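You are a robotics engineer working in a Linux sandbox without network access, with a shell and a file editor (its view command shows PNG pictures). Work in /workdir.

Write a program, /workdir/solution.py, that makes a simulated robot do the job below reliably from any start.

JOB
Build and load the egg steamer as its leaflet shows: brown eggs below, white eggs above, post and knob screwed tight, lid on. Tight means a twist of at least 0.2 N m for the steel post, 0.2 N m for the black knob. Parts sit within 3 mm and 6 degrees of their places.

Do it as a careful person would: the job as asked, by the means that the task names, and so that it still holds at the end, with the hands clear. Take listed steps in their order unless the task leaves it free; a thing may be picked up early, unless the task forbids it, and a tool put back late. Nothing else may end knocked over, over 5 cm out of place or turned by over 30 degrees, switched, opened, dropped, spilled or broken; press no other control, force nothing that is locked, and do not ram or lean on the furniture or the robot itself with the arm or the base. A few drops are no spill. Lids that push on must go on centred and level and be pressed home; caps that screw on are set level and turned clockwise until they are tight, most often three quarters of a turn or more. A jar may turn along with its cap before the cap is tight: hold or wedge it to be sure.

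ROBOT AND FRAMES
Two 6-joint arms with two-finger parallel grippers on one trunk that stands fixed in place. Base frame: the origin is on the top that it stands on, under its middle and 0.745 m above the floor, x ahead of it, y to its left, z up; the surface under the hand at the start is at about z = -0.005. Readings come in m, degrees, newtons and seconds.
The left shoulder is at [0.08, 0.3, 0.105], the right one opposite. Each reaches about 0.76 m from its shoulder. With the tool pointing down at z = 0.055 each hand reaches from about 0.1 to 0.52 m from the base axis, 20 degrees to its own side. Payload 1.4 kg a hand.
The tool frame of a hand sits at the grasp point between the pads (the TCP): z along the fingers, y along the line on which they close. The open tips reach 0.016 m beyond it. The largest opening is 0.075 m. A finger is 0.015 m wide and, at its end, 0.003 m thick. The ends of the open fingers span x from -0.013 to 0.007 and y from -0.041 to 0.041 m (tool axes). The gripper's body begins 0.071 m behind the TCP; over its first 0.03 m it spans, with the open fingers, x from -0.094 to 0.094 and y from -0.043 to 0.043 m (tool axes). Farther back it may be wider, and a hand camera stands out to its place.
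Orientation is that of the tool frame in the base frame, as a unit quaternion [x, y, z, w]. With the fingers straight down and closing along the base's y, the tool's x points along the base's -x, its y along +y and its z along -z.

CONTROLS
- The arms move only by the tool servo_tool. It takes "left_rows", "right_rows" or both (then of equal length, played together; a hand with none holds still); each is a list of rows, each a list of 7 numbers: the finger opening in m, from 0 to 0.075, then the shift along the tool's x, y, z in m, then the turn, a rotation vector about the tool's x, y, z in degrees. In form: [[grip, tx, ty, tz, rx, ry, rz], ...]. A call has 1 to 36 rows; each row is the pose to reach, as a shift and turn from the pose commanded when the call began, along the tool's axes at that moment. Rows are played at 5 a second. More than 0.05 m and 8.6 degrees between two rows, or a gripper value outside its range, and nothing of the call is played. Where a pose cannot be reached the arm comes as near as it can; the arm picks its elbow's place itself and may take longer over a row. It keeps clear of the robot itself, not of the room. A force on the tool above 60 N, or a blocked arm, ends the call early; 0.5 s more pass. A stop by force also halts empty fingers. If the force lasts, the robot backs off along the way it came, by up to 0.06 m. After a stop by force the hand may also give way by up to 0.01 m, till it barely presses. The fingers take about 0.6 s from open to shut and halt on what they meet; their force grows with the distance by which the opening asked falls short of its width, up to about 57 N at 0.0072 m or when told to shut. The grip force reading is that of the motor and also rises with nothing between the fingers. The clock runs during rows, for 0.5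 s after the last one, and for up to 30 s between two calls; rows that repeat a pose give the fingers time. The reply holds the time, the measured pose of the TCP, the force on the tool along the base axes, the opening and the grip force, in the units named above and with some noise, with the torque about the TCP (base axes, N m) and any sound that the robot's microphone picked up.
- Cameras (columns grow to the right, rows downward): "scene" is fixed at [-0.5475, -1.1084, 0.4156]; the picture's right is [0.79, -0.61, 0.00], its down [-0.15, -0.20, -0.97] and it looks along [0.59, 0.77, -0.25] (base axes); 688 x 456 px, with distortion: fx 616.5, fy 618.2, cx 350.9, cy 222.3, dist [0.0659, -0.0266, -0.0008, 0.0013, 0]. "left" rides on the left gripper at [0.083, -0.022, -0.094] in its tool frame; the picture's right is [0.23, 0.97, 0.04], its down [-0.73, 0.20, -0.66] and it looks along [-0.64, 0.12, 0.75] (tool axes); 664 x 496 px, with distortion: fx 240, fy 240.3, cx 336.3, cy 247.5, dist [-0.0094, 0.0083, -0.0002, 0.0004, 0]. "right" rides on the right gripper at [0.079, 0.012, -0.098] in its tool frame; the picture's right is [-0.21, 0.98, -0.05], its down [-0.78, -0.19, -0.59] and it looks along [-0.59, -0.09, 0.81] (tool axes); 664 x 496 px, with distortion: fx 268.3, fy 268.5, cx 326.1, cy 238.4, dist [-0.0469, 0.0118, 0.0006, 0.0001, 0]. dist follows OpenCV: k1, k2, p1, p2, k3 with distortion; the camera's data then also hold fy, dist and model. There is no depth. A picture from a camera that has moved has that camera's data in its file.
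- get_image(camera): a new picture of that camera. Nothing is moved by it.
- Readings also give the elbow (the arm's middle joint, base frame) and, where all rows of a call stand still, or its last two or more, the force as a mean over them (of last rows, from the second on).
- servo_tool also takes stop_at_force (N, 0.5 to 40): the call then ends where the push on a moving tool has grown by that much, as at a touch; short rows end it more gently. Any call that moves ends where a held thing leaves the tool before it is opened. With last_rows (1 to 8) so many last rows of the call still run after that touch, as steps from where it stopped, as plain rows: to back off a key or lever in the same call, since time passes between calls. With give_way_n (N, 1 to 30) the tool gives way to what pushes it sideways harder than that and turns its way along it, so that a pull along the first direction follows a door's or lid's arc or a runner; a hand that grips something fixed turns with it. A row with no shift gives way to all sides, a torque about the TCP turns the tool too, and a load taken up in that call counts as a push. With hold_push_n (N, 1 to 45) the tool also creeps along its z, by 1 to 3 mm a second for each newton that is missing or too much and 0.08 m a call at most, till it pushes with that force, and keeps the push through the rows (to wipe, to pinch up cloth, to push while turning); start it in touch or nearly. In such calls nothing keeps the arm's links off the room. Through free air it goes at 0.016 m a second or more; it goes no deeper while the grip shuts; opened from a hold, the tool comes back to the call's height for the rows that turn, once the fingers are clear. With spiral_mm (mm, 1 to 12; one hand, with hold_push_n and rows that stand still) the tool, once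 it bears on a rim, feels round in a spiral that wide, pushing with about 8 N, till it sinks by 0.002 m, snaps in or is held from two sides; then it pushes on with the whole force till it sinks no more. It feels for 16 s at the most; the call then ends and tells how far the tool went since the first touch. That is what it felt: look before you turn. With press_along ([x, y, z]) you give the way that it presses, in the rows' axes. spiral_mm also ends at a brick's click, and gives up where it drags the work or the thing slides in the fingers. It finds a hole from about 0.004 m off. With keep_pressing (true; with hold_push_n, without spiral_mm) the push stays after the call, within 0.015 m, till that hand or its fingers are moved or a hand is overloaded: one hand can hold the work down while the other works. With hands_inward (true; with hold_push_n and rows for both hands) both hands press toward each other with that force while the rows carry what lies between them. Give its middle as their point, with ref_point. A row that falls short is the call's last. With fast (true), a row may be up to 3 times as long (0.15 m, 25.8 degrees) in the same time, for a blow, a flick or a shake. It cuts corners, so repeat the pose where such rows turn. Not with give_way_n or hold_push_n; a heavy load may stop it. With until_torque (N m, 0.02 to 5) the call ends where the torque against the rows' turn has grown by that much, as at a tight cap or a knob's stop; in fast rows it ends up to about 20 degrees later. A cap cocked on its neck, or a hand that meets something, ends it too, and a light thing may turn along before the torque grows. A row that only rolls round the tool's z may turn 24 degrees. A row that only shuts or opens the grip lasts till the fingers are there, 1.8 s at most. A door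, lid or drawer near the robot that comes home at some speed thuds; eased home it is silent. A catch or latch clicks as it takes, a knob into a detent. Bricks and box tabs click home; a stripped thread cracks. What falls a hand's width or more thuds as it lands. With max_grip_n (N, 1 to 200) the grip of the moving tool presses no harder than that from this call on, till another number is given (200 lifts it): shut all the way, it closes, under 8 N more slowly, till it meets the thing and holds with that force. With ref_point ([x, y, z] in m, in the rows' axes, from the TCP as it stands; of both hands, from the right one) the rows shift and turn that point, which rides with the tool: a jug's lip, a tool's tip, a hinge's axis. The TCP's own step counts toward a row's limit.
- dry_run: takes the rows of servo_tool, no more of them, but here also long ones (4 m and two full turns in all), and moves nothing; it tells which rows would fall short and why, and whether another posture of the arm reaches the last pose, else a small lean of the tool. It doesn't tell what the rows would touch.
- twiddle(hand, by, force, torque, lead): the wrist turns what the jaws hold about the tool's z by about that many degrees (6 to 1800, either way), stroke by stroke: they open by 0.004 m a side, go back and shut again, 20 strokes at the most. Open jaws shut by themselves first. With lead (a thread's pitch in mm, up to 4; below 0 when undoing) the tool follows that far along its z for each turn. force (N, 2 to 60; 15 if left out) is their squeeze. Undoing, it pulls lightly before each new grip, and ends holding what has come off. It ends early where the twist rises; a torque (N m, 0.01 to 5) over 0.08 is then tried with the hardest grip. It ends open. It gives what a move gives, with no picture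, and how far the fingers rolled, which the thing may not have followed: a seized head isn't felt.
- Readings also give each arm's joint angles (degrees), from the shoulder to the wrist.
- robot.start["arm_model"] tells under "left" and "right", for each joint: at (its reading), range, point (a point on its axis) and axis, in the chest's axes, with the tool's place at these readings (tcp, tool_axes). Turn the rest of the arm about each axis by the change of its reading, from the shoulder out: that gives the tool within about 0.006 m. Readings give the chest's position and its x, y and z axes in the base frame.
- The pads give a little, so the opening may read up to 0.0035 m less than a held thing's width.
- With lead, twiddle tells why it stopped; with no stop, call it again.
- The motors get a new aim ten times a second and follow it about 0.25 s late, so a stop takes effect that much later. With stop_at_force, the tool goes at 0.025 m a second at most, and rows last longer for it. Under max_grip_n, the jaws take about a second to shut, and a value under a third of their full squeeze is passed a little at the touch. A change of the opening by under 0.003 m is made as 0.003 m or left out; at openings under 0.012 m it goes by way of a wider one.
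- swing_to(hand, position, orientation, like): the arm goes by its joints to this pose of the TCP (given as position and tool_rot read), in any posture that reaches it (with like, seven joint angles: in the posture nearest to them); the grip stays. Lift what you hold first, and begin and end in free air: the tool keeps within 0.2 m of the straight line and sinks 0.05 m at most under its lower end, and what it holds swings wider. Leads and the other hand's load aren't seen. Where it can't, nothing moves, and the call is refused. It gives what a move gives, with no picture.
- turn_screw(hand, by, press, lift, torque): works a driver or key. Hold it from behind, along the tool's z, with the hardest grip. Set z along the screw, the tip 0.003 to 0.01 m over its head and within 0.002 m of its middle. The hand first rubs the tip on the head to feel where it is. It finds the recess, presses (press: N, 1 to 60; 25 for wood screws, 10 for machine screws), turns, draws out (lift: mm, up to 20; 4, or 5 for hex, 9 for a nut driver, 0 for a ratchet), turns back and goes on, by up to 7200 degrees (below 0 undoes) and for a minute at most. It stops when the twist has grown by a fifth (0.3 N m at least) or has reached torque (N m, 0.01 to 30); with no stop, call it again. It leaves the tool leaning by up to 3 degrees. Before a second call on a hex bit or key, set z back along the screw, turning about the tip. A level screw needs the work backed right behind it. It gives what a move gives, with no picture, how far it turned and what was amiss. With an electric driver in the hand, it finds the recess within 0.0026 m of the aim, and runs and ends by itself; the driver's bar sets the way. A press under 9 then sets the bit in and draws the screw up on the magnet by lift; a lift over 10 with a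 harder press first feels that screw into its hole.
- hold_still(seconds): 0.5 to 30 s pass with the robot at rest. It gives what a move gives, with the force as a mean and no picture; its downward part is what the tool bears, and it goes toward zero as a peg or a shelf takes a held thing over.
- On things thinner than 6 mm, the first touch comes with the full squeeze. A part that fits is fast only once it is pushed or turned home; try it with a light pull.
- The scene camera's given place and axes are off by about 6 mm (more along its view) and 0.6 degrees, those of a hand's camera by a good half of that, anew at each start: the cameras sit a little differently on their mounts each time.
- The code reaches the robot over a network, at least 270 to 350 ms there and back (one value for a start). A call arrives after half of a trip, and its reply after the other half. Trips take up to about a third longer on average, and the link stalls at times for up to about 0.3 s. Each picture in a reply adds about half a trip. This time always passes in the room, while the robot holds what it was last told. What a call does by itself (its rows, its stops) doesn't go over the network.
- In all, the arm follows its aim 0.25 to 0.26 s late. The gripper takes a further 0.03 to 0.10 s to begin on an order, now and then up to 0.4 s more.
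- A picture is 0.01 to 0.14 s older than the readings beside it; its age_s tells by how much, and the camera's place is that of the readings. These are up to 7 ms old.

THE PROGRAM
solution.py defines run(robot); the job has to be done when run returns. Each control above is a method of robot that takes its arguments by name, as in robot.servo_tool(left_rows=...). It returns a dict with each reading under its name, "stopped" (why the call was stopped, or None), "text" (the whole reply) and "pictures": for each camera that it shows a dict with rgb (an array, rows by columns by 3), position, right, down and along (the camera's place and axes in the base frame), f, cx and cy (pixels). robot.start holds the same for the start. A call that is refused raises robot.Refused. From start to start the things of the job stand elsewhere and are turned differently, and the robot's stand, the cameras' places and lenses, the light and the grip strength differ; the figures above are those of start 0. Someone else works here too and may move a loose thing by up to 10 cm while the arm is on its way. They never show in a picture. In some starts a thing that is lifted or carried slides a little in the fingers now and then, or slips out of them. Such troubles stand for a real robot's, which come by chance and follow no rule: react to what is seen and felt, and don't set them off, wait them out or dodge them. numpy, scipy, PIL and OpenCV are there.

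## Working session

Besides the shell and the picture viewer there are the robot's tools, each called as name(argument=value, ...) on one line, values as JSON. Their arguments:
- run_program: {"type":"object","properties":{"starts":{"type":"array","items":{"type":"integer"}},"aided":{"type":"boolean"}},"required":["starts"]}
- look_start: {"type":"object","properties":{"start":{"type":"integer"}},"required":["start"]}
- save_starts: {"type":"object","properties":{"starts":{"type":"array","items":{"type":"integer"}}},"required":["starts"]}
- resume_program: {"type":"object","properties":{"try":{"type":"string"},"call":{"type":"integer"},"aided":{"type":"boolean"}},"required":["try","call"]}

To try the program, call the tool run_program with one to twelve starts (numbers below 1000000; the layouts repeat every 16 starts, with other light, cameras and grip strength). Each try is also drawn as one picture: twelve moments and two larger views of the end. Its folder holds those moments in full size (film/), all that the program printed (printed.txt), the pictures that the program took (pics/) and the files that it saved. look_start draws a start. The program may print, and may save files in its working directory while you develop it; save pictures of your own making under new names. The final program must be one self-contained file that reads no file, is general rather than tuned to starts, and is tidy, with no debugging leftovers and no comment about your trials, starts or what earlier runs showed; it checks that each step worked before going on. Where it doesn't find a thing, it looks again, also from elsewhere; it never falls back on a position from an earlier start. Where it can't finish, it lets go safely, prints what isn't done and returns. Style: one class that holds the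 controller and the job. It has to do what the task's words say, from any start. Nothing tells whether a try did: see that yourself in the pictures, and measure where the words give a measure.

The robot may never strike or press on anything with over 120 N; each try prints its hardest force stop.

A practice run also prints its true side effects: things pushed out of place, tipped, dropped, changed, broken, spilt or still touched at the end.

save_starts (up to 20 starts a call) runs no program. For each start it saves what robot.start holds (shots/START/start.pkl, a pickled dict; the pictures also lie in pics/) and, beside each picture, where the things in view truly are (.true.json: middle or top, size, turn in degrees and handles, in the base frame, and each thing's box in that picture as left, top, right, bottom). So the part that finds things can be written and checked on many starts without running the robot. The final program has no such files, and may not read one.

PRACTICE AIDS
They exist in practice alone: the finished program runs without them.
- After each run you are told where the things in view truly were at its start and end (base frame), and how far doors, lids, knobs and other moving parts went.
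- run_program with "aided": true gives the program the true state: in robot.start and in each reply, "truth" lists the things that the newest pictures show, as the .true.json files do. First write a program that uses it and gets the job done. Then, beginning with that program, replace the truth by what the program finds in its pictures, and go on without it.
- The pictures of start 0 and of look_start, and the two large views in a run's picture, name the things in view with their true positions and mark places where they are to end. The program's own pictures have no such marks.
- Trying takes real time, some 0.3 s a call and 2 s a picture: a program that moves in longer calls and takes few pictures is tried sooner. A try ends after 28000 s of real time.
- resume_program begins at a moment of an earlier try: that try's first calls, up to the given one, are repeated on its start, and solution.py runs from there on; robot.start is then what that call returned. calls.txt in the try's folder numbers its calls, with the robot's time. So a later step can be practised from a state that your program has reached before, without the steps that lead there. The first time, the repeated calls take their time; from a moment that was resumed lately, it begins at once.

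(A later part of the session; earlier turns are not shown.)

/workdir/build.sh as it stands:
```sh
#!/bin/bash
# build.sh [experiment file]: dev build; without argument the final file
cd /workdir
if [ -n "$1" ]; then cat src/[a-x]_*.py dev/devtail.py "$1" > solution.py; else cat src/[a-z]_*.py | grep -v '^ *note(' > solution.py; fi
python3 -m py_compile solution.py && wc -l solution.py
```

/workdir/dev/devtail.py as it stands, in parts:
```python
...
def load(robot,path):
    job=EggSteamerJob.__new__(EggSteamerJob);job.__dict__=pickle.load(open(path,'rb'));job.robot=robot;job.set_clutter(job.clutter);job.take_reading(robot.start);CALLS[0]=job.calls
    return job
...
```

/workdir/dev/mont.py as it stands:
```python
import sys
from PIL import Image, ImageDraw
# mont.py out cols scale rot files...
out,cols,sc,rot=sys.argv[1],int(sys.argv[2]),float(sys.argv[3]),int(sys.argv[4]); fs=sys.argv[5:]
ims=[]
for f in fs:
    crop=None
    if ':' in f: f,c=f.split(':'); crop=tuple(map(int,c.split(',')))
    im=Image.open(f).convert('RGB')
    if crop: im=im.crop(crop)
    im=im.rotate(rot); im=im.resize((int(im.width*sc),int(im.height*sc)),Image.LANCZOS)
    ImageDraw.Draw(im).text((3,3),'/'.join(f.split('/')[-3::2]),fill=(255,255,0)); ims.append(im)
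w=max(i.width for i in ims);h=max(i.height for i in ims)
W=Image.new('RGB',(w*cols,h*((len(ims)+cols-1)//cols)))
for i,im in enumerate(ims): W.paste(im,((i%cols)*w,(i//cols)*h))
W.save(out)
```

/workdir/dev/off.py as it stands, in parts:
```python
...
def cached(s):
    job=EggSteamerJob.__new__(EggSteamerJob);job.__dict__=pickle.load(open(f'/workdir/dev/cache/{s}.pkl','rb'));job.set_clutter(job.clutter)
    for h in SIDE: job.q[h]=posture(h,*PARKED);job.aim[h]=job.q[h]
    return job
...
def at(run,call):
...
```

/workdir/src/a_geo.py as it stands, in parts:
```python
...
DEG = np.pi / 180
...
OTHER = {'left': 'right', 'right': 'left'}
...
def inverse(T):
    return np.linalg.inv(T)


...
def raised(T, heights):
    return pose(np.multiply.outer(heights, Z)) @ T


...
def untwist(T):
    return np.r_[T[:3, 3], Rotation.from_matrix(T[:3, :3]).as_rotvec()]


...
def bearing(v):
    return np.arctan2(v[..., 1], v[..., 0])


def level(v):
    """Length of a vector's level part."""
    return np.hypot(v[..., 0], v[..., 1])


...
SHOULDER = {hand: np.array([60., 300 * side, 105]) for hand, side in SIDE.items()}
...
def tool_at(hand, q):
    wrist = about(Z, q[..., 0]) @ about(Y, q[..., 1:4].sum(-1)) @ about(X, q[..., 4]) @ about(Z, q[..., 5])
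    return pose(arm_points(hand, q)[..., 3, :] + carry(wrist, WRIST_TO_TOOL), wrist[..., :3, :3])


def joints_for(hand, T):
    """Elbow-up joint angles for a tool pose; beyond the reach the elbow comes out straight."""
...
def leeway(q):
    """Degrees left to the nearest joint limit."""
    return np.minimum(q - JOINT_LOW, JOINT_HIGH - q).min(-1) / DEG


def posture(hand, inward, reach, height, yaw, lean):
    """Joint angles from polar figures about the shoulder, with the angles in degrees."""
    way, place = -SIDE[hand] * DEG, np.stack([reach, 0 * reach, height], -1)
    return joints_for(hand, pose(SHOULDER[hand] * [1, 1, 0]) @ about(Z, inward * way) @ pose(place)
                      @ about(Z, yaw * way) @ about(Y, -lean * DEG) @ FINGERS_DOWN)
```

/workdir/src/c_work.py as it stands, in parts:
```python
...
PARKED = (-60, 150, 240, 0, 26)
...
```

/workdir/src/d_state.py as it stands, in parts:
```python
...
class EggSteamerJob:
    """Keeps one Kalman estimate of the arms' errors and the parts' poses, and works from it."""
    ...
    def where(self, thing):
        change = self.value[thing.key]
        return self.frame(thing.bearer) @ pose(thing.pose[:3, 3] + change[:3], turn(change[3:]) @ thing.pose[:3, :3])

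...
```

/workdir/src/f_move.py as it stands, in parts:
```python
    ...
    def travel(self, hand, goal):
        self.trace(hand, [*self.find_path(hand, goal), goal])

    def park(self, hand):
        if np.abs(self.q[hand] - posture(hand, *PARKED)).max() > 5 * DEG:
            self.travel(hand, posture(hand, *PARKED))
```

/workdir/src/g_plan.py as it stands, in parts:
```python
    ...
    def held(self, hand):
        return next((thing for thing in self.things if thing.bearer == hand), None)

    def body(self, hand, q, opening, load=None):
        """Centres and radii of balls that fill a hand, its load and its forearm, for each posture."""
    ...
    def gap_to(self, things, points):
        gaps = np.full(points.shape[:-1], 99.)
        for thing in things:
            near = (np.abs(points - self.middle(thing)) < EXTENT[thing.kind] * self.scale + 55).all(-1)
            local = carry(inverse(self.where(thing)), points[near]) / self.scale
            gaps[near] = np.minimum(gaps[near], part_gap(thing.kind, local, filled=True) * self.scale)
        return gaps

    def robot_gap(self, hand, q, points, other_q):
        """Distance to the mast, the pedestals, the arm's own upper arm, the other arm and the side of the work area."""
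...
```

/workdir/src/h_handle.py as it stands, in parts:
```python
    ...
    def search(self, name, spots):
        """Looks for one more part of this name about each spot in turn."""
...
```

```bash
cd /workdir; ls runs/019_start53/film | head -20; awk '$1>=331 && $1<=378' runs/019_start53/notes.txt | grep -E "PICK|glide|approach|path|EXTRA|est brown" | cut -c1-110
```

```text
00_0s.png
01_23s.png
02_65s.png
03_118s.png
04_151s.png
05_218s.png
06_276s.png
07_385s.png
08_483s.png
09_607s.png
10_839s.png
11_924s.png
331 PICK brown egg left 5.73 lean 110.00 RELAY
331 path 0 1059.22 True True
333 path 0 1898.10 True True
336   est brown egg [  91.26 -155.89   17.77] z0 17.8 tilt 111.5 true ([92.0, -157.0, 19.0], 113, 91.0, [-17.0
336 path 0 173.68 True True
338   est brown egg [  91.57 -155.68   18.12] z0 18.1 tilt 113.3 true ([92.0, -157.0, 19.0], 113, 91.0, [-17.0
339 glide [-1.83 -4.77 11.62] dq [ 0.09 -0.38 -1.57  0.87  1.16 -0.1 ] F [0.9, -3.5, 3.4]
340 EXTRA servo_tool {'left hand out of reach, approached as far as the arm can': "row 3 (row 3: the arm would
341 TROUBLE the left arm was stopped: left hand out of reach, approached as far as the arm can 
342 path 0 122.52 True True
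344 path 0 143.30 True True
345 PICK brown egg right 6.29 lean 90.00 RELAY
345 path 0 1813.06 True True
347 path 0 1007.72 True True
349   est brown egg [  91.27 -156.12   17.93] z0 17.9 tilt 113.0 true ([92.0, -157.0, 19.0], 113, 91.0, [-17.0
349 path 0 183.66 True True
351   est brown egg [  91.5  -156.21   17.68] z0 17.7 tilt 112.5 true ([92.0, -157.0, 19.0], 113, 91.0, [-17.0
352 glide [-0.61  3.59  1.81] dq [-0.02 -0.01 -0.16 -0.18 -1.13  0.23] F [-0.8, -0.7, 1.4]
353 EXTRA servo_tool {'right hand out of reach, approached as far as the arm can': "row 3 (row 3: the arm woul
354 TROUBLE the right arm was stopped: right hand out of reach, approached as far as the arm can 
355 path 0 142.19 True True
357 path 4 209.72 True True
358 PICK brown egg left 5.67 lean 110.00 RELAY
358 path 0 994.28 True True
359 path 0 1992.31 True True
362   est brown egg [  91.43 -156.05   17.67] z0 17.7 tilt 113.0 true ([92.0, -157.0, 19.0], 113, 91.0, [-17.0
362 path 0 52.42 True True
364   est brown egg [  91.41 -155.9    17.78] z0 17.8 tilt 113.6 true ([92.0, -157.0, 19.0], 113, 91.0, [-17.0
365 EXTRA servo_tool {'left hand out of reach, approached as far as the arm can': "row 4 (row 4: the arm would
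366 TROUBLE the left arm was stopped: left hand out of reach, approached as far as the arm can 
367 path 0 104.34 True True
369 path 0 142.57 True True
370 PICK brown egg left 7.57 lean 110.00 RELAY
370 path 0 145.83 True True
371 path 0 76.81 True True
373   est brown egg [  91.38 -155.84   17.78] z0 17.8 tilt 113.4 true ([92.0, -157.0, 19.0], 113, 91.0, [-17.0
373 path 0 15.97 True True
375   est brown egg [  91.47 -155.82   17.87] z0 17.9 tilt 113.5 true ([92.0, -157.0, 19.0], 113, 91.0, [-17.0
376 EXTRA servo_tool {'left hand out of reach, approached as far as the arm can': "row 4 (row 4: the arm would
377 TROUBLE the left arm was stopped: left hand out of reach, approached as far as the arm can 
378 path 0 123.05 True True
```

View /workdir/runs/019_start53/film.png

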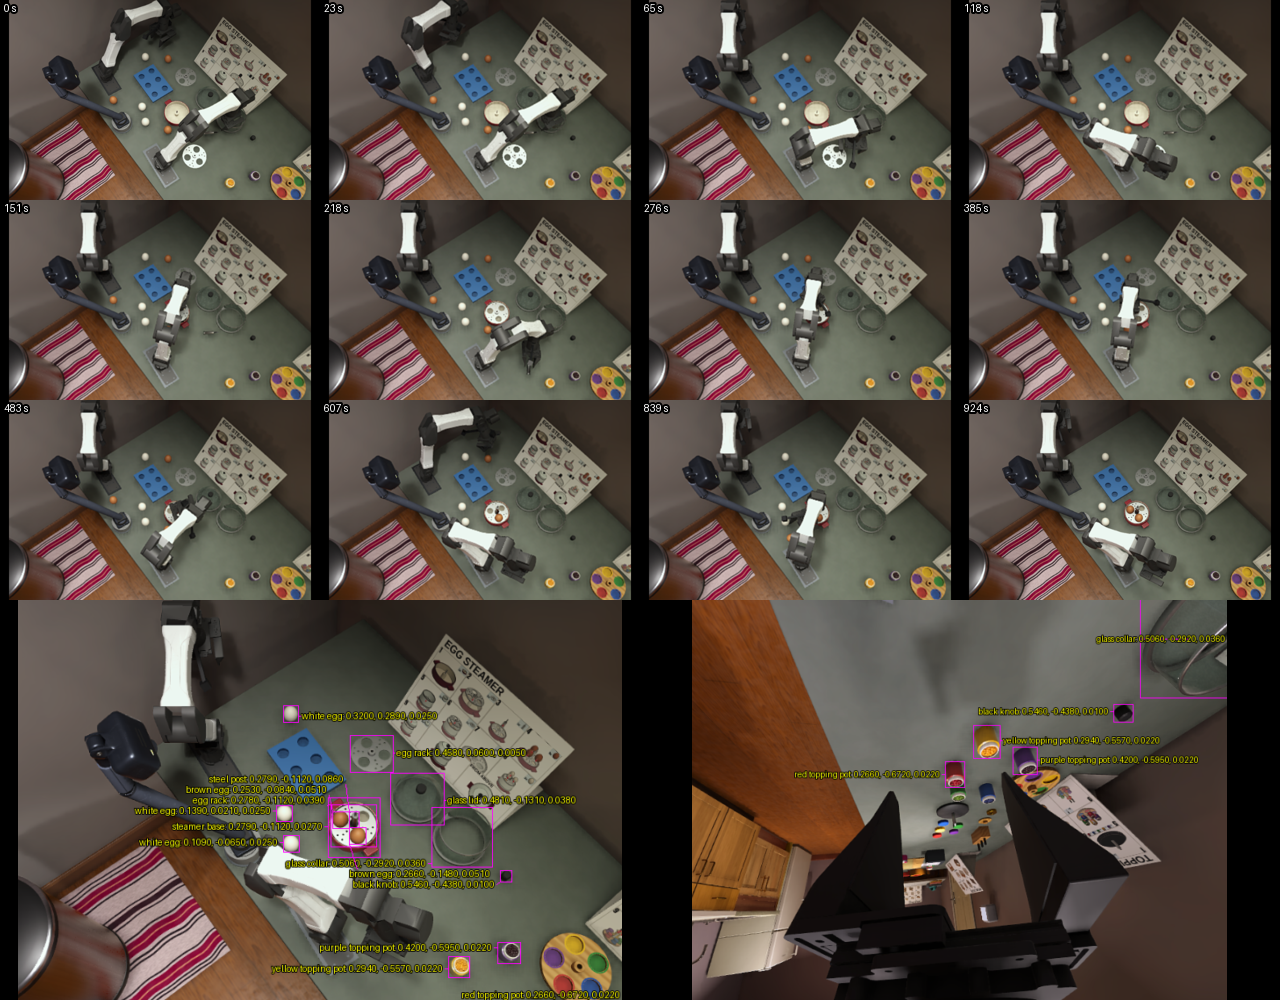

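```bash
cd /workdir; cat > dev/x5.py <<'E'
def experiment(robot):
    job=EggSteamerJob(robot);D=[];h='right'
    job.park('left')
    for P,ys in(((60,230,150,0,0),range(-260,-39,20)),((-60,230,150,0,0),range(-500,-339,20))):
        job.travel(h,posture(h,*P));T0=tool_at(h,job.aim[h])
        for x in range(0,181,20):
            for y in ys:
                d=np.array([x,y,0])-SHOULDER[h]
                for yaw in(0,90):
                    q=[posture(h,bearing(d)/DEG,level(d),z,yaw,-8 if yaw==0 else 0) for z in(90,5)]
                    if leeway(np.array(q)).min()<1 or level(d)<100: continue
                    M=[untwist(inverse(T0)@tool_at(h,a)) for a in q]
                    r=robot.r.dry_run(**{h+'_rows':[[.06,*(m[:3]/1000),*(m[3:]/DEG)] for m in M]})
                    D.append((x,y,yaw,q,r['text']))
    pickle.dump((D,job.mount),open('dry.pkl','wb'))
E
./build.sh dev/x5.py
```

```text
1915 solution.py
```

run_program(starts=[53], aided=true)

```text
start 53: the program ran to its end; ended at 134 s after 344 calls; force stops 0; side effects: none; picture: runs/020_start53/film.png
truly, at the start (base frame, m): steamer base middle [0.279, -0.112, 0.027], turned -88.0 degrees; egg rack middle [0.231, -0.353, 0.005], turned 8.0 degrees; glass collar middle [0.506, -0.292, 0.036], turned 70.0 degrees; egg rack middle [0.458, 0.06, 0.005], turned 49.0 degrees; glass lid middle [0.481, -0.131, 0.038], turned 84.0 degrees; brown egg middle [0.427, 0.206, 0.025], turned -101.0 degrees; brown egg middle [0.024, 0.139, 0.025], turned 172.0 degrees; brown egg middle [0.186, -0.166, 0.025], turned 67.0 degrees; white egg middle [0.32, 0.289, 0.025], turned 139.0 degrees; white egg middle [0.139, 0.021, 0.025], turned -168.0 degrees; white egg middle [0.109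, -0.065, 0.025], turned 100.0 degrees; steel post middle [0.376, -0.297, 0.007], turned -27.0 degrees; black knob middle [0.546, -0.438, 0.01], turned 3.0 degrees; egg holder middle [0.271, 0.122, 0.006], turned -88.0 degrees; yellow topping pot middle [0.294, -0.557, 0.022], turned 103.0 degrees; purple topping pot middle [0.42, -0.595, 0.022], turned 101.0 degrees
truly, at the end (base frame, m): steamer base middle [0.279, -0.112, 0.027], turned -88.0 degrees; egg rack middle [0.231, -0.353, 0.005], turned 8.0 degrees; glass collar middle [0.506, -0.292, 0.036], turned 70.0 degrees; egg rack middle [0.458, 0.06, 0.005], turned 49.0 degrees; glass lid middle [0.481, -0.131, 0.038], turned 84.0 degrees; brown egg middle [0.427, 0.206, 0.025], turned -101.0 degrees; brown egg middle [0.024, 0.139, 0.025], turned 172.0 degrees; brown egg middle [0.186, -0.166, 0.025], turned 67.0 degrees; white egg middle [0.32, 0.289, 0.025], turned 139.0 degrees; white egg middle [0.139, 0.021, 0.025], turned -168.0 degrees; white egg middle [0.109, -0.065, 0.025], turned 100.0 degrees; steel post middle [0.376, -0.297, 0.007], turned -27.0 degrees; black knob middle [0.546, -0.438, 0.01], turned 3.0 degrees; yellow topping pot middle [0.294, -0.557, 0.022], turned 103.0 degrees; red topping pot middle [0.266, -0.672, 0.022], turned 72.0 degrees; purple topping pot middle [0.42, -0.595, 0.022], turned 101.0 degrees
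```

```bash
cd /workdir/dev; cat > dry.py <<'E'
from off import *
import re
D,mount=pickle.load(open('../runs/020_start53/dry.pkl','rb'));j=cached(7);j.mount=mount;j.caution=0;j.tool=lambda h,q:tool_at(h,q)
R={};h='right'
for x,y,yaw,q,t in D:
    g=re.search(r'row 2: ([^;]*); short by ([\d.]+) m',t);short=float(g[2])*1000 if g else 0
    if 'row 1:' in t: R[yaw,x,y]='   x   ';continue
    T=raised(tool_at(h,q[1]),short);q=joints_for(h,T)[None];p,r=j.body(h,q,60)
    gp=(j.robot_gap(h,q,p,posture(OTHER[h],*PARKED))-r)[0];k=gp.argmin()
    R[yaw,x,y]='%3d/%-3d'%(short+5,gp[k]) if g else '  ./%-3d'%gp[k]
for yaw in(0,90):
    for y in range(-500,-39,20):
        if any((yaw,x,y) in R for x in range(0,181,20)):print('%4d'%y,''.join(R.get((yaw,x,y),'       ') for x in range(0,181,20)))
    print()
E
python3 dry.py
```

```text
-500   ./-104  ./-107  ./-108  ./-109  ./-108  ./-107  ./-104  ./-101  ./-97  ./-93
-480   ./-83  ./-86  ./-88  ./-89  ./-88  ./-86  ./-83  ./-79  ./-75  ./-70
-460   ./-62  ./-65  ./-68  ./-69  ./-68  ./-65  ./-62  ./-57  ./-52  ./-47
-440   ./-40 26/-44 34/-48 38/-49 38/-48 20/-44  ./-40  ./-34  ./-28  ./-22
-420  51/-17 59/-23 63/-27 67/-29 66/-27 61/-23 51/-17 28/-10  ./-3   ./3  
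-400  73/-18 82/-21 89/-21 92/-21   x    85/-20 71/-19 58/-15 39/-10  ./-1 
-380    x                                         x    75/-20 58/-15 28/-9 
-360                                                     x    72/-19 50/-13
-340                                                          83/-20 61/-15
-260                                                          86/-19 62/-15
-240                                                   92/-21 73/-18 52/-12
-220    x                                       91/-22 74/-20 58/-15 36/-8 
-200  72/-19 83/-20   x      x    89/-21 81/-21 71/-19 58/-15 42/-9   ./-1 
-180  51/-12 62/-15 69/-16 71/-17 65/-18 59/-16 51/-12 35/-8   ./-1   ./11 
-160    x      x    43/-15 46/-9  42/-9  31/-8   ./-4   ./3    ./13   ./24 
-140    x      x    30/-27 13/-14 13/-2   ./6    ./12   ./19   ./28   ./38 
-120    x      x    57/-30 65/-21 51/-6   ./8    ./29   ./35   ./43   ./52 
-100    x      x      x      x    58/-11  ./1    ./27   ./50   ./58   ./66 
 -80    x      x      x      x    64/-12  ./-3   ./20   ./42   ./62   ./79 
 -60    x      x      x      x    71/-13  ./-7   ./15   ./36   ./55   ./76 
 -40    x      x      x      x    75/-12 25/-2   ./10   ./30   ./51   ./72 

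-500   ./-55  ./-51  ./-47  ./-41  ./-36  ./-30  ./-24  ./-19  ./-13  ./-15
-480   ./-36  ./-32  ./-27  ./-21  ./-15  ./-8   ./-2   ./3    ./6    ./0  
-460   ./-18 17/-13 37/-8  41/-1  35/5   14/13   ./17   ./26   ./22   ./16 
-440  42/0   75/4   75/11  76/19  76/27  75/31  27/6    ./13   ./30   ./31 
-420  76/17  77/14  77/9   83/10  75/9   75/13  75/20  12/11   ./28   ./45 
-400  86/9     x      x      x      x      x    88/9   57/11   ./26   ./40 
-380    x                                         x    90/7   57/11   ./28 
-360                                                     x    89/10   ./19 
-340                                                            x    66/11 
-260                                                            x    65/11 
-240                                                     x    89/10  14/16 
-220                                              x      x    60/11   ./28 
-200  87/9     x      x      x      x      x    90/10  65/12  38/21   ./33 
-180  74/20  74/13  74/8   75/7   75/9   75/13  75/20  53/26   ./19   ./34 
-160  34/13  74/31  73/27  75/26  75/27  75/31  54/33   ./9    ./24   ./40 
-140   ./16  21/17  39/19  41/16  37/20  18/16   ./17   ./26   ./37   ./51 
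-120   ./9    ./7    ./-1   ./-3   ./1    ./0    ./9    ./25   ./45   ./64 
-100    x      x      x    63/-18 44/-9  48/-7   ./-1   ./15   ./37   ./56 
 -80    x      x      x      x      x    51/-20  ./-9   ./9    ./32   ./45 
 -60    x      x      x      x      x    57/-25  ./-13  ./7    ./25   ./35 
 -40    x      x      x      x      x    51/-26 16/-14  ./4    ./15   ./27 
```

```bash
cd /workdir; python3 -c "
import pickle,glob
s=pickle.load(open(glob.glob('shots/*/start.pkl')[0],'rb'))
for h in('left','right'):
    m=s['arm_model'][h];print(h,[(j['at'],j['range']) for j in (m['joints'] if 'joints' in m else m)])
"; awk '$1>=732 && $1<=930' runs/019_start56/notes.txt | grep -E "PICK|glide|gripped|approach|EXTRA|est black|RELOC|black knob|look" | cut -c1-140 | head -50
```

```text
732 PICK black knob right 0.13 lean 16.00 
736  sight black knob 0.30 0.87 1.00 1.07
736  sight black knob 2.50 0.87 1.00 0.43
736  sight black knob 8 0.87 1.00 0.22
736 look right [True]
736   est black knob [  91.08 -487.22   10.49] z0 -1.5 tilt 0.0 true ([91.0, -485.0, 11.0], 0, -176.0, [-1.0, 24.0])
738  sight black knob 0.30 0.76 1.00 1.06
738  sight black knob 2.50 0.74 1.00 0.21
738  sight black knob 8 0.74 1.00 0.09
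738 look right [True]
738   est black knob [  91.28 -487.22   10.52] z0 -1.5 tilt 0.0 true ([91.0, -485.0, 11.0], 0, -176.0, [-1.0, 24.0])
739 glide [12.18  1.88  0.51] dq [ 1.41 -1.62  1.07 -1.17 -2.43  2.09] F [0.4, -1.4, 5.2]
740 approach [10.01 10.72 -4.89] dq [ 1.19 -1.16  2.   -0.39 -2.22  2.06] sag [-0.23 -0.8   0.45  0.86 -0.84  0.45] F [1.2, -1.7, 2.4]
741 approach [ 0.78  4.42 -0.64] dq [ 0.21 -0.28  0.32  0.62 -0.14  0.28] sag [-1.24  0.19 -1.25  1.19  1.06 -1.3 ] F [1.1, 0.0, 1.7]
742 approach [ 0.43  0.15 -0.68] dq [ 0.26  0.05  0.13 -0.23  0.17  0.34] sag [-1.42  0.42 -1.53  0.66  1.17 -1.54] F [0.9, 0.0, 1.8]
743  sight black knob 0.30 0.18 1.00 1.00
743  sight black knob 2.50 0.18 1.00 0.37
743  sight black knob 8 0.20 1.00 0.16
743 look right [False]
743   est black knob [  91.28 -487.22   10.52] z0 -1.5 tilt 0.0 true ([82.0, -480.0, 10.0], 90, -172.0, [-6.0, 26.0])
744 approach [ 0.35 -0.01  0.61] dq [ 0.17 -0.18 -0.02  0.03  0.09  0.24] sag [-1.64  0.38 -1.64  0.86  1.02 -1.83] F [-0.1, 0.9, 1.5]
745 gripped 26.20 22.62 25.60
747 glide [0.01 1.42 0.93] dq [-0.31 -0.36  0.01  0.48 -0.43 -0.52] F [1.2, -0.2, -3.0]
747 RELOCATE black knob [  91.28 -487.22   10.52] 0
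755 EXTRA servo_tool {'left hand out of reach, approached as far as the arm can': "row 18 (row 18: the arm would meet the robot's body; shor
766 black knob 0.32[ 595 -309]L 0.28[ 679 -354]L 0.22[ 652 -573] 0.19[ 658 -390] 0.17[ 574 -330]L 0.15[ 685 -375] 0.13[ 688 -351] 0.08[ 592 
770 black knob 0.51[ 736 -184]L 0.38[ 712 -178] 0.27[ 592 -124]L 0.26[ 724 -199] 0.26[721 -13]L 0.25[ 745 -187] 0.17[ 721 -277]L 0.10[685  3
776 black knob 0.38[661 -25] 0.35[670 -25]L 0.33[397 149]L 0.31[397 149] 0.20[625  50] 0.19[601  32]L 0.16[466  98] 0.16[628  50]L
780 black knob 0.04[508 403]L 0.01[514 427]L -0.05[568 418]L
787 black knob 0.33[  83 -483]L 0.32[  83 -483] 0.29[ 218 -630]L 0.29[  86 -594]L 0.26[  83 -255] 0.21[ 221 -555] 0.17[  92 -585] 0.17[ 200 
795 black knob 0.41[ 308 -157]L 0.41[302 -55]L 0.40[ 305 -157] 0.40[308 -55] 0.40[287 -58] 0.34[-43 -55] 0.18[  41 -307]L -0.06[ 134 -271]L
805 black knob 0.35[ 59 197]L 0.30[-70 -40] 0.28[104 272] 0.26[119 338] 0.22[ 23 275] 0.22[-55  29]L 0.18[ 29 -40]L 0.13[-16  38]L
812 black knob 0.33[ 86 316] 0.32[ 11 424]L 0.30[-49 451]L 0.28[200 259] 0.22[ 11 448] 0.18[-46 469] 0.18[ 11 448]L 0.17[ 17 466]L
817 black knob 0.41[ 507 -300] 0.41[ 501 -306]L 0.29[ 477 -405]L 0.25[ 462 -393] 0.04[ 459 -414] 0.00[ 453 -411]L
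823 black knob 0.45[ 309 -136]L 0.41[345  -4]L 0.40[ 177 -328] 0.40[345   2] 0.40[ 231 -307] 0.21[ 258 -214]L 0.14[417   5] -0.04[339 -88]L
829 black knob 0.32[324  -1]L 0.31[372 -34] 0.28[363 128]L 0.23[342  65]L 0.22[366 128] 0.21[336 173] 0.18[327 155]L 0.16[339  65]
835 black knob 0.35[435 424]L 0.20[372 427]L 0.20[372 421] 0.18[285 358]L 0.15[213 460]L 0.13[351 430]
842 black knob 0.23[  28 -326]L 0.21[ -98 -398] 0.19[  91 -281]L 0.18[-101 -398]L 0.16[  64 -386]L 0.08[ -74 -401] 0.07[ -80 -434] 0.05[  64
843 EXTRA servo_tool {'right hand out of reach, approached as far as the arm can': 'row 23 (row 23: joint 1 at its end (1 is at the shoulder
844 TROUBLE the right arm was stopped: right hand out of reach, approached as far as the arm can 
855 black knob 0.40[ 451 -312]L 0.40[ 463 -309] 0.34[ 664 -357]L 0.34[ 640 -309]L 0.34[ 625 -273]L 0.13[ 664 -576] 0.12[ 691 -471] 0.06[ 658
859 black knob 0.52[ 682 -154]L 0.35[ 682 -151] 0.28[ 580 -115] 0.25[ 568 -241]L 0.19[ 682 -316]L 0.18[ 661 -247]L 0.15[ 688 -325] 0.08[ 721
864 black knob 0.25[493 224]L 0.23[493 224] 0.16[535 -31]L 0.11[589  59]L 0.10[604 -40]L 0.09[601  56]
868 black knob 0.30[424 391]L 0.23[508 424]L
875 black knob 0.75[  83 -483]L 0.51[ 218 -579]L 0.49[  95 -336]L 0.43[  83 -483] 0.38[  92 -309]L 0.34[ 218 -579] 0.34[  98 -321] 0.08[  89
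875 RELOCATE black knob [  81.04 -484.36    9.83] 0
885 EXTRA servo_tool {'left hand out of reach, approached as far as the arm can': "row 30 (row 30: the arm would meet the robot's body; shor
886 TROUBLE the left arm was stopped: left hand out of reach, approached as far as the arm can 
896 black knob 0.26[ 433 -282]L 0.24[ 586 -384]L 0.17[ 691 -399]L 0.14[ 628 -429] 0.12[ 682 -444] 0.09[ 685 -399] 0.09[ 613 -429]L 0.09[ 637
900 black knob 0.52[ 724 -160]L 0.43[ 634 -256]L 0.42[ 733 -163] 0.40[ 703 -160] 0.38[622 -49]L 0.29[637 -46] 0.18[ 586 -100]L 0.14[ 568 -12Traceback (most recent call last):
  File "<string>", line 5, in <module>
    m=s['arm_model'][h];print(h,[(j['at'],j['range']) for j in (m['joints'] if 'joints' in m else m)])
                                  ~^^^^^^
TypeError: string indices must be integers, not 'str'
```

```bash
cd /workdir; python3 -c "
import pickle,glob,json
s=pickle.load(open(glob.glob('shots/*/start.pkl')[0],'rb'))
m=json.loads(s['arm_model']) if isinstance(s['arm_model'],str) else s['arm_model']
import re
print(re.findall(r'range.: \[[^]]*\]',str(m)))
"; awk '$1>=345 && $1<=445' runs/019_start56/notes.txt | grep -E "PICK|gripped|EXTRA|est brown egg \[ ?(1|2[0-1])|RELOC|look left \[[FN]" | cut -c1-140 | head -50;  awk '$1>=385 && $1<=393' runs/019_start60/notes.txt | grep -E "SEAT|est brown|glide|approach" | cut -c1-150;  awk '$1>=455 && $1<=465' runs/019_start62/notes.txt | grep -E "SEAT|est glass|glide|approach|sight" | cut -c1-150
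```

```text
["range': [[-148.0, 173.0]", "range': [[-148.0, 173.0]"]
345 PICK brown egg left 7.41 lean 90.00 RELAY
348   est brown egg [217.46 452.3   18.37] z0 18.4 tilt 111.8 true ([220.0, 455.0, 20.0], 113, 164.0, [-14.0, 54.0])
350   est brown egg [217.36 452.38  18.3 ] z0 18.3 tilt 111.0 true ([220.0, 455.0, 20.0], 113, 164.0, [-14.0, 54.0])
353   est brown egg [217.26 452.3   18.42] z0 18.4 tilt 110.7 true ([220.0, 455.0, 20.0], 113, 164.0, [-14.0, 54.0])
355 gripped 41.30 41.71 8.30
357   est brown egg [214.47 449.53  64.83] z0 64.8 tilt 110.4 true ([217.0, 451.0, 66.0], 113, 162.0, [32.0, 100.0])
360   est brown egg [159.71 117.93  42.36] z0 42.4 tilt 92.8 true ([160.0, 120.0, 42.0], 97, -24.0, [14.0, 70.0])
364   est brown egg [159.37 116.09  23.71] z0 23.7 tilt 91.1 true ([160.0, 118.0, 23.0], 95, -39.0, [-3.0, 50.0])
368 PICK brown egg left 0.73 lean 58.00 
370   est brown egg [162.78 115.09  18.45] z0 18.5 tilt 72.2 true ([164.0, 117.0, 20.0], 96, -33.0, [-8.0, 47.0])
370 PICK brown egg left 0.10 lean 58.00 
372   est brown egg [162.54 114.99  16.98] z0 17.0 tilt 69.4 true ([164.0, 117.0, 20.0], 96, -33.0, [-8.0, 47.0])
374   est brown egg [163.01 115.62  17.79] z0 17.8 tilt 95.8 true ([164.0, 117.0, 20.0], 96, -33.0, [-8.0, 47.0])
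374 PICK brown egg left 3.43 lean 58.00 
376   est brown egg [162.86 115.41  17.8 ] z0 17.8 tilt 95.9 true ([164.0, 117.0, 20.0], 96, -33.0, [-8.0, 47.0])
378   est brown egg [162.65 115.34  17.9 ] z0 17.9 tilt 97.3 true ([164.0, 117.0, 20.0], 96, -33.0, [-8.0, 47.0])
385   est brown egg [163.03 116.39  18.31] z0 18.3 tilt 106.4 true ([164.0, 117.0, 20.0], 96, -33.0, [-8.0, 47.0])
387 gripped 33.60 41.69 8.70
388 EXTRA servo_tool {'left hand out of reach, approached as far as the arm can': "row 1 (row 1: the arm can't take that pose from this post
393 PICK brown egg left 6.06 lean 90.00 RELAY
396   est brown egg [164.28 110.64  19.24] z0 19.2 tilt 96.7 true ([165.0, 112.0, 20.0], 96, -39.0, [-10.0, 49.0])
396 PICK brown egg left 3.42 lean 58.00 
398   est brown egg [164.22 110.23  18.39] z0 18.4 tilt 97.6 true ([165.0, 112.0, 20.0], 96, -39.0, [-10.0, 49.0])
400   est brown egg [164.26 110.18  18.5 ] z0 18.5 tilt 99.5 true ([165.0, 112.0, 20.0], 96, -39.0, [-10.0, 49.0])
407   est brown egg [163.88 111.88  16.84] z0 16.8 tilt 105.0 true ([165.0, 112.0, 20.0], 96, -39.0, [-10.0, 49.0])
409 gripped 23.40 41.68 11.30
411 RELOCATE brown egg [163.88 111.88  16.84] 0
430 PICK brown egg left 3.66 lean 58.00 
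432   est brown egg [175.93  95.17  18.77] z0 18.8 tilt 97.0 true ([177.0, 97.0, 19.0], 96, -27.0, [-10.0, 49.0])
434   est brown egg [175.88  95.2   18.75] z0 18.7 tilt 97.1 true ([177.0, 97.0, 19.0], 96, -27.0, [-10.0, 49.0])
437   est brown egg [173.72  97.66  17.29] z0 17.3 tilt 95.4 true ([175.0, 99.0, 19.0], 96, -28.0, [-10.0, 49.0])
439 gripped 41.60 41.68 7.10
441   est brown egg [177.03  96.59  42.39] z0 42.4 tilt 93.4 true ([178.0, 98.0, 43.0], 95, -37.0, [11.0, 75.0])
443   est brown egg [ 198.68 -107.56   53.59] z0 53.6 tilt 1.4 true ([199.0, -105.0, 56.0], 1, -148.0, [28.0, 84.0])
385 approach [ 2.09 -1.02  4.69] dq [ 0.31 -0.34 -0.84  0.56  0.46  0.31] sag [-0.13  0.41 -0.1  -0.59  0.1  -0.21] F [-1.6, 1.4, 6.9]
386 approach [ 0.65 -0.55  4.11] dq [ 0.01 -0.46 -0.63  0.67  0.06 -0.09] sag [-0.4   0.7   0.62 -1.07 -0.29 -0.47] F [-1.2, 2.2, 9.1]
387 approach [-4.35  3.9  -3.09] dq [-0.07  0.58  0.34  0.77 -0.75 -0.17] sag [-0.41  1.09  1.16 -1.64 -0.34 -0.39] F [-2.8, 1.7, 6.7]
388 approach [-2.56  1.13  1.4 ] dq [ 0.26 -0.18 -0.21  0.97  0.35  0.26] sag [-0.34  0.6   0.88 -2.29  0.3  -0.24] F [-2.5, 3.8, 7.8]
389 approach [-4.77  4.2   2.36] dq [-0.17 -0.63 -0.11  1.72 -0.84  0.13] sag [-0.56  0.76  1.06 -2.5  -0.   -0.46] F [-3.3, 3.0, 13.3]
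391 glide [ 4.33 -2.73 -6.84] dq [-0.25  0.79  1.04 -2.34 -0.03 -0.14] F [0.5, 0.4, -3.0]
392   est brown egg [ 225.92 -361.04   49.68] z0 49.7 tilt 2.2 true ([228.0, -365.0, 49.0], 16, 76.0, [16.0, 82.0])
392 SEAT brown egg True [-1.73  5.36 -0.38] 2.08
455 approach [-1.22  1.17 -1.98] dq [-0.08  0.57 -0.13  0.5  -0.43  0.1 ] sag [-0.32  0.39  0.28 -1.44  0.07 -0.79] F [-1.1, 2.4, 1.5]
456 approach [-1.61  0.95 -2.66] dq [ 0.12  0.07  0.38  0.09 -0.08  0.08] sag [-0.25 -0.09  0.39 -1.87  0.44 -0.87] F [-1.4, 2.8, 0.5]
457 approach [ 1.    0.05 -2.68] dq [-0.02  0.54  0.25 -0.46 -0.15 -0.24] sag [-0.35 -0.15  0.06 -1.95  0.51 -0.95] F [0.2, 2.1, -0.5]
458 approach [-1.8   0.57 -1.64] dq [-0.13  0.06  0.15  0.34 -0.25  0.13] sag [-0.33 -0.62 -0.15 -1.56  0.64 -0.75] F [-0.7, 1.6, -0.1]
459  sight glass collar 0.30 0.65 0.54 0.51
459  sight glass collar 2.50 0.65 0.54 0.02
459  sight glass collar 8 0.65 0.54 0.00
459  sight egg rack 0.30 0.19 0.37 0.67
459  sight egg rack 2.50 0.25 0.37 2.26
459   est glass collar [259.34 196.15  84.75] z0 43.0 tilt 0.6 true ([261.0, 196.0, 84.0], 1, -30.0, [41.0, 126.0])
460 approach [-0.16 -0.27 -0.61] dq [-0.23  0.14  0.02  0.02 -0.21 -0.  ] sag [-0.22 -0.67 -0.28 -1.85  0.85 -0.86] F [-0.1, 0.8, -2.5]
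461 approach [ 0.8  -3.85  1.11] dq [-0.44 -0.23  0.08 -0.47  0.39 -1.21] sag [-0.02 -0.78 -0.29 -1.86  1.03 -0.85] F [0.2, -0.8, -2.4]
463 glide [ 7.27 -3.33  6.75] dq [-0.14 -0.6  -0.19 -2.01  0.33 -1.05] F [-2.0, -0.6, -4.4]
464  sight glass collar 0.30 0.71 0.53 3.17
464  sight glass collar 2.50 0.65 0.54 2.93
464   est glass collar [263.09 189.3   75.86] z0 34.1 tilt 0.8 true ([264.0, 189.0, 75.0], 0, -30.0, [34.0, 117.0])
464 SEAT glass collar True [ 5.39 -3.66  0.9 ] 0.74
```

```bash
cd /workdir; awk '$1>=376 && $1<=385' runs/019_start60/notes.txt | grep -E "SEAT|est |glide|approach|gripped" | cut -c1-150; ls runs/019_start60/ov | grep -E "^3[789]"; cd dev; python3 - <<'E'
from off import *
import re,collections
j,v=at('019_start60',384);t=j.held('right');p,r=j.body('right',j.q['right'][None],42)
for o in j.things:
    g=j.gap_to([o],p)-r
    if g.min()<30: print(o.name,g.min(),g.argmin()-len(r),j.where(o)[:3,3])
F=collections.defaultdict(list)
for f in glob.glob('../runs/01[79]*/notes.txt'):
    k=None;held=False
    for l in open(f):
        w=l.split()
        if len(w)<3: continue
        if w[1]=='PICK': k=w[3];held=False
        if w[1]=='gripped': held=True;n=0
        if w[1] in('PECKS','SEAT'): k=None
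        if w[1]=='approach' and k:
            z=float(l.split(',')[-1].strip(' ]\n'))
            if held: n+=1
            if not held or n<4: F[k if held else 'free'].append(z)
print({k:(round(np.median(x),1),round(np.percentile(x,98),1),len(x)) for k,x in F.items()})
E
python3 -c "
import pickle,glob
print(pickle.load(open(glob.glob('../shots/*/start.pkl')[0],'rb'))['arm_model']['right']['range'])"
```

```text
376 glide [-0.7  -1.97 -2.46] dq [-0.17  0.08  0.53 -0.15 -0.17 -0.14] F [-0.2, -0.1, -1.7]
377   est brown egg [147.09 -98.78  69.68] z0 69.7 tilt 0.2 true ([147.0, -101.0, 68.0], 0, -179.0, [41.0, 95.0])
379   est brown egg [ 228.09 -361.03   73.09] z0 73.1 tilt 0.4 true ([229.0, -364.0, 72.0], 1, 77.0, [45.0, 99.0])
379   est steamer base [ 195.45 -351.49   17.35] z0 -2.3 tilt 0.0 true ([196.0, -355.0, 26.0], 0, -108.0, [-3.0, 54.0])
379   est egg rack [ 194.49 -351.74   35.24] z0 30.3 tilt 0.0 true ([195.0, -355.0, 37.0], 0, -169.0, [29.0, 45.0])
380 glide [-0.09  2.12 -0.75] dq [ 0.24  0.03  0.18  0.02 -0.26  0.48] F [-0.7, 0.7, -0.2]
381 approach [-0.42  1.91 -1.43] dq [ 0.47 -0.06  0.39 -0.19  0.15  0.61] sag [-0.04 -0.15  0.26 -0.07 -0.38  0.04] F [0.7, 0.6, 1.2]
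382 approach [-0.65  0.17  0.66] dq [-0.22 -0.35  0.1   0.09 -0.26 -0.18] sag [-0.44 -0.1  -0.08  0.09 -0.51 -0.48] F [0.9, 1.4, 0.8]
383   est brown egg [ 224.04 -359.82   59.03] z0 59.0 tilt 4.2 true ([229.0, -367.0, 56.0], 1, 78.0, [29.0, 83.0])
383   est steamer base [ 195.6  -351.72   17.34] z0 -2.3 tilt 0.0 true ([196.0, -355.0, 26.0], 0, -108.0, [-3.0, 54.0])
383   est egg rack [ 194.49 -351.94   35.37] z0 30.5 tilt 0.1 true ([195.0, -355.0, 37.0], 0, -169.0, [29.0, 45.0])
384 approach [-1.93  1.62  1.12] dq [-0.14 -0.26 -0.08  0.71 -0.45 -0.14] sag [-0.25  0.19 -0.16  0.02 -0.29 -0.33] F [-1.6, 2.8, 3.3]
385 approach [ 2.09 -1.02  4.69] dq [ 0.31 -0.34 -0.84  0.56  0.46  0.31] sag [-0.13  0.41 -0.1  -0.59  0.1  -0.21] F [-1.6, 1.4, 6.9]
373.jpg
377.jpg
379.jpg
383.jpg
392.jpg
399.jpg
[[-148.0, 173.0], [-88.0, 118.0], [0.0, 0.0], [2.0, 175.0], [-88.0, 88.0], [2.0, 178.0], [-118.0, 118.0]]Traceback (most recent call last):
  File "<stdin>", line 3, in <module>
  File "/workdir/dev/off.py", line 53, in at
    d,c,sway,truth=pickle.load(open(f'/workdir/runs/{run}/st/%03d.pkl'%call,'rb'))
                               ~~~~^^^^^^^^^^^^^^^^^^^^^^^^^^^^^^^^^^^^^^^^^^^^^^
FileNotFoundError: [Errno 2] No such file or directory: '/workdir/runs/019_start60/st/384.pkl'
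```

```bash
cd /workdir; awk '$1>=383 && $1<=383' runs/019_start60/notes.txt | grep -E "sight"; python3 dev/mont.py dev/m.png 2 1 0 runs/019_start60/ov/379.jpg:350,300,1000,800 runs/019_start60/ov/383.jpg:350,300,1000,800; cd dev; cat > w1.py <<'E'
from off import *
import re,collections
F=collections.defaultdict(list)
for f in glob.glob('../runs/%s*/notes.txt'%sys.argv[1]):
    k=None;held=False
    for l in open(f):
        w=l.split()
        if len(w)<3: continue
        if w[1]=='PICK': k=w[3];held=False
        if w[1]=='gripped': held=True;n=0
        if w[1] in('PECKS','SEAT'): k=None
        if w[1]=='approach' and k:
            z=float(l.split(',')[-1].strip(' ]\n'))
            if held: n+=1
            if not held or n<4: F[k if held else 'free'].append(z)
print({k:(float(np.median(x)),round(float(np.percentile(x,95)),1),len(x)) for k,x in F.items()})
E
python3 w1.py '01[79]'; python3 -c "
import pickle,glob
print(pickle.load(open(glob.glob('../shots/*/start.pkl')[0],'rb'))['arm_model']['left']['range'])"
```

```text
383  sight brown egg 0.30 0.83 0.58 0.13
383  sight brown egg 2.50 1.00 0.53 7.84
383  sight steamer base 0.30 0.78 0.46 8.50
383  sight steamer base 2.50 0.76 0.46 6.25
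383  sight steamer base 8 0.78 0.46 6.06
383  sight egg rack 0.30 0.95 0.69 2.11
{'free': (1.5, 6.0, 259), 'rack': (1.1, 1.9, 39), 'post': (0.7, 4.4, 39), 'egg': (0.8, 2.9, 111), 'collar': (0.0, 2.9, 21), 'knob': (1.2000000000000002, 1.9, 12), 'lid': (0.1, 4.3, 9)}
[[-148.0, 173.0], [-88.0, 118.0], [0.0, 0.0], [2.0, 175.0], [-88.0, 88.0], [2.0, 178.0], [-118.0, 118.0]]
```

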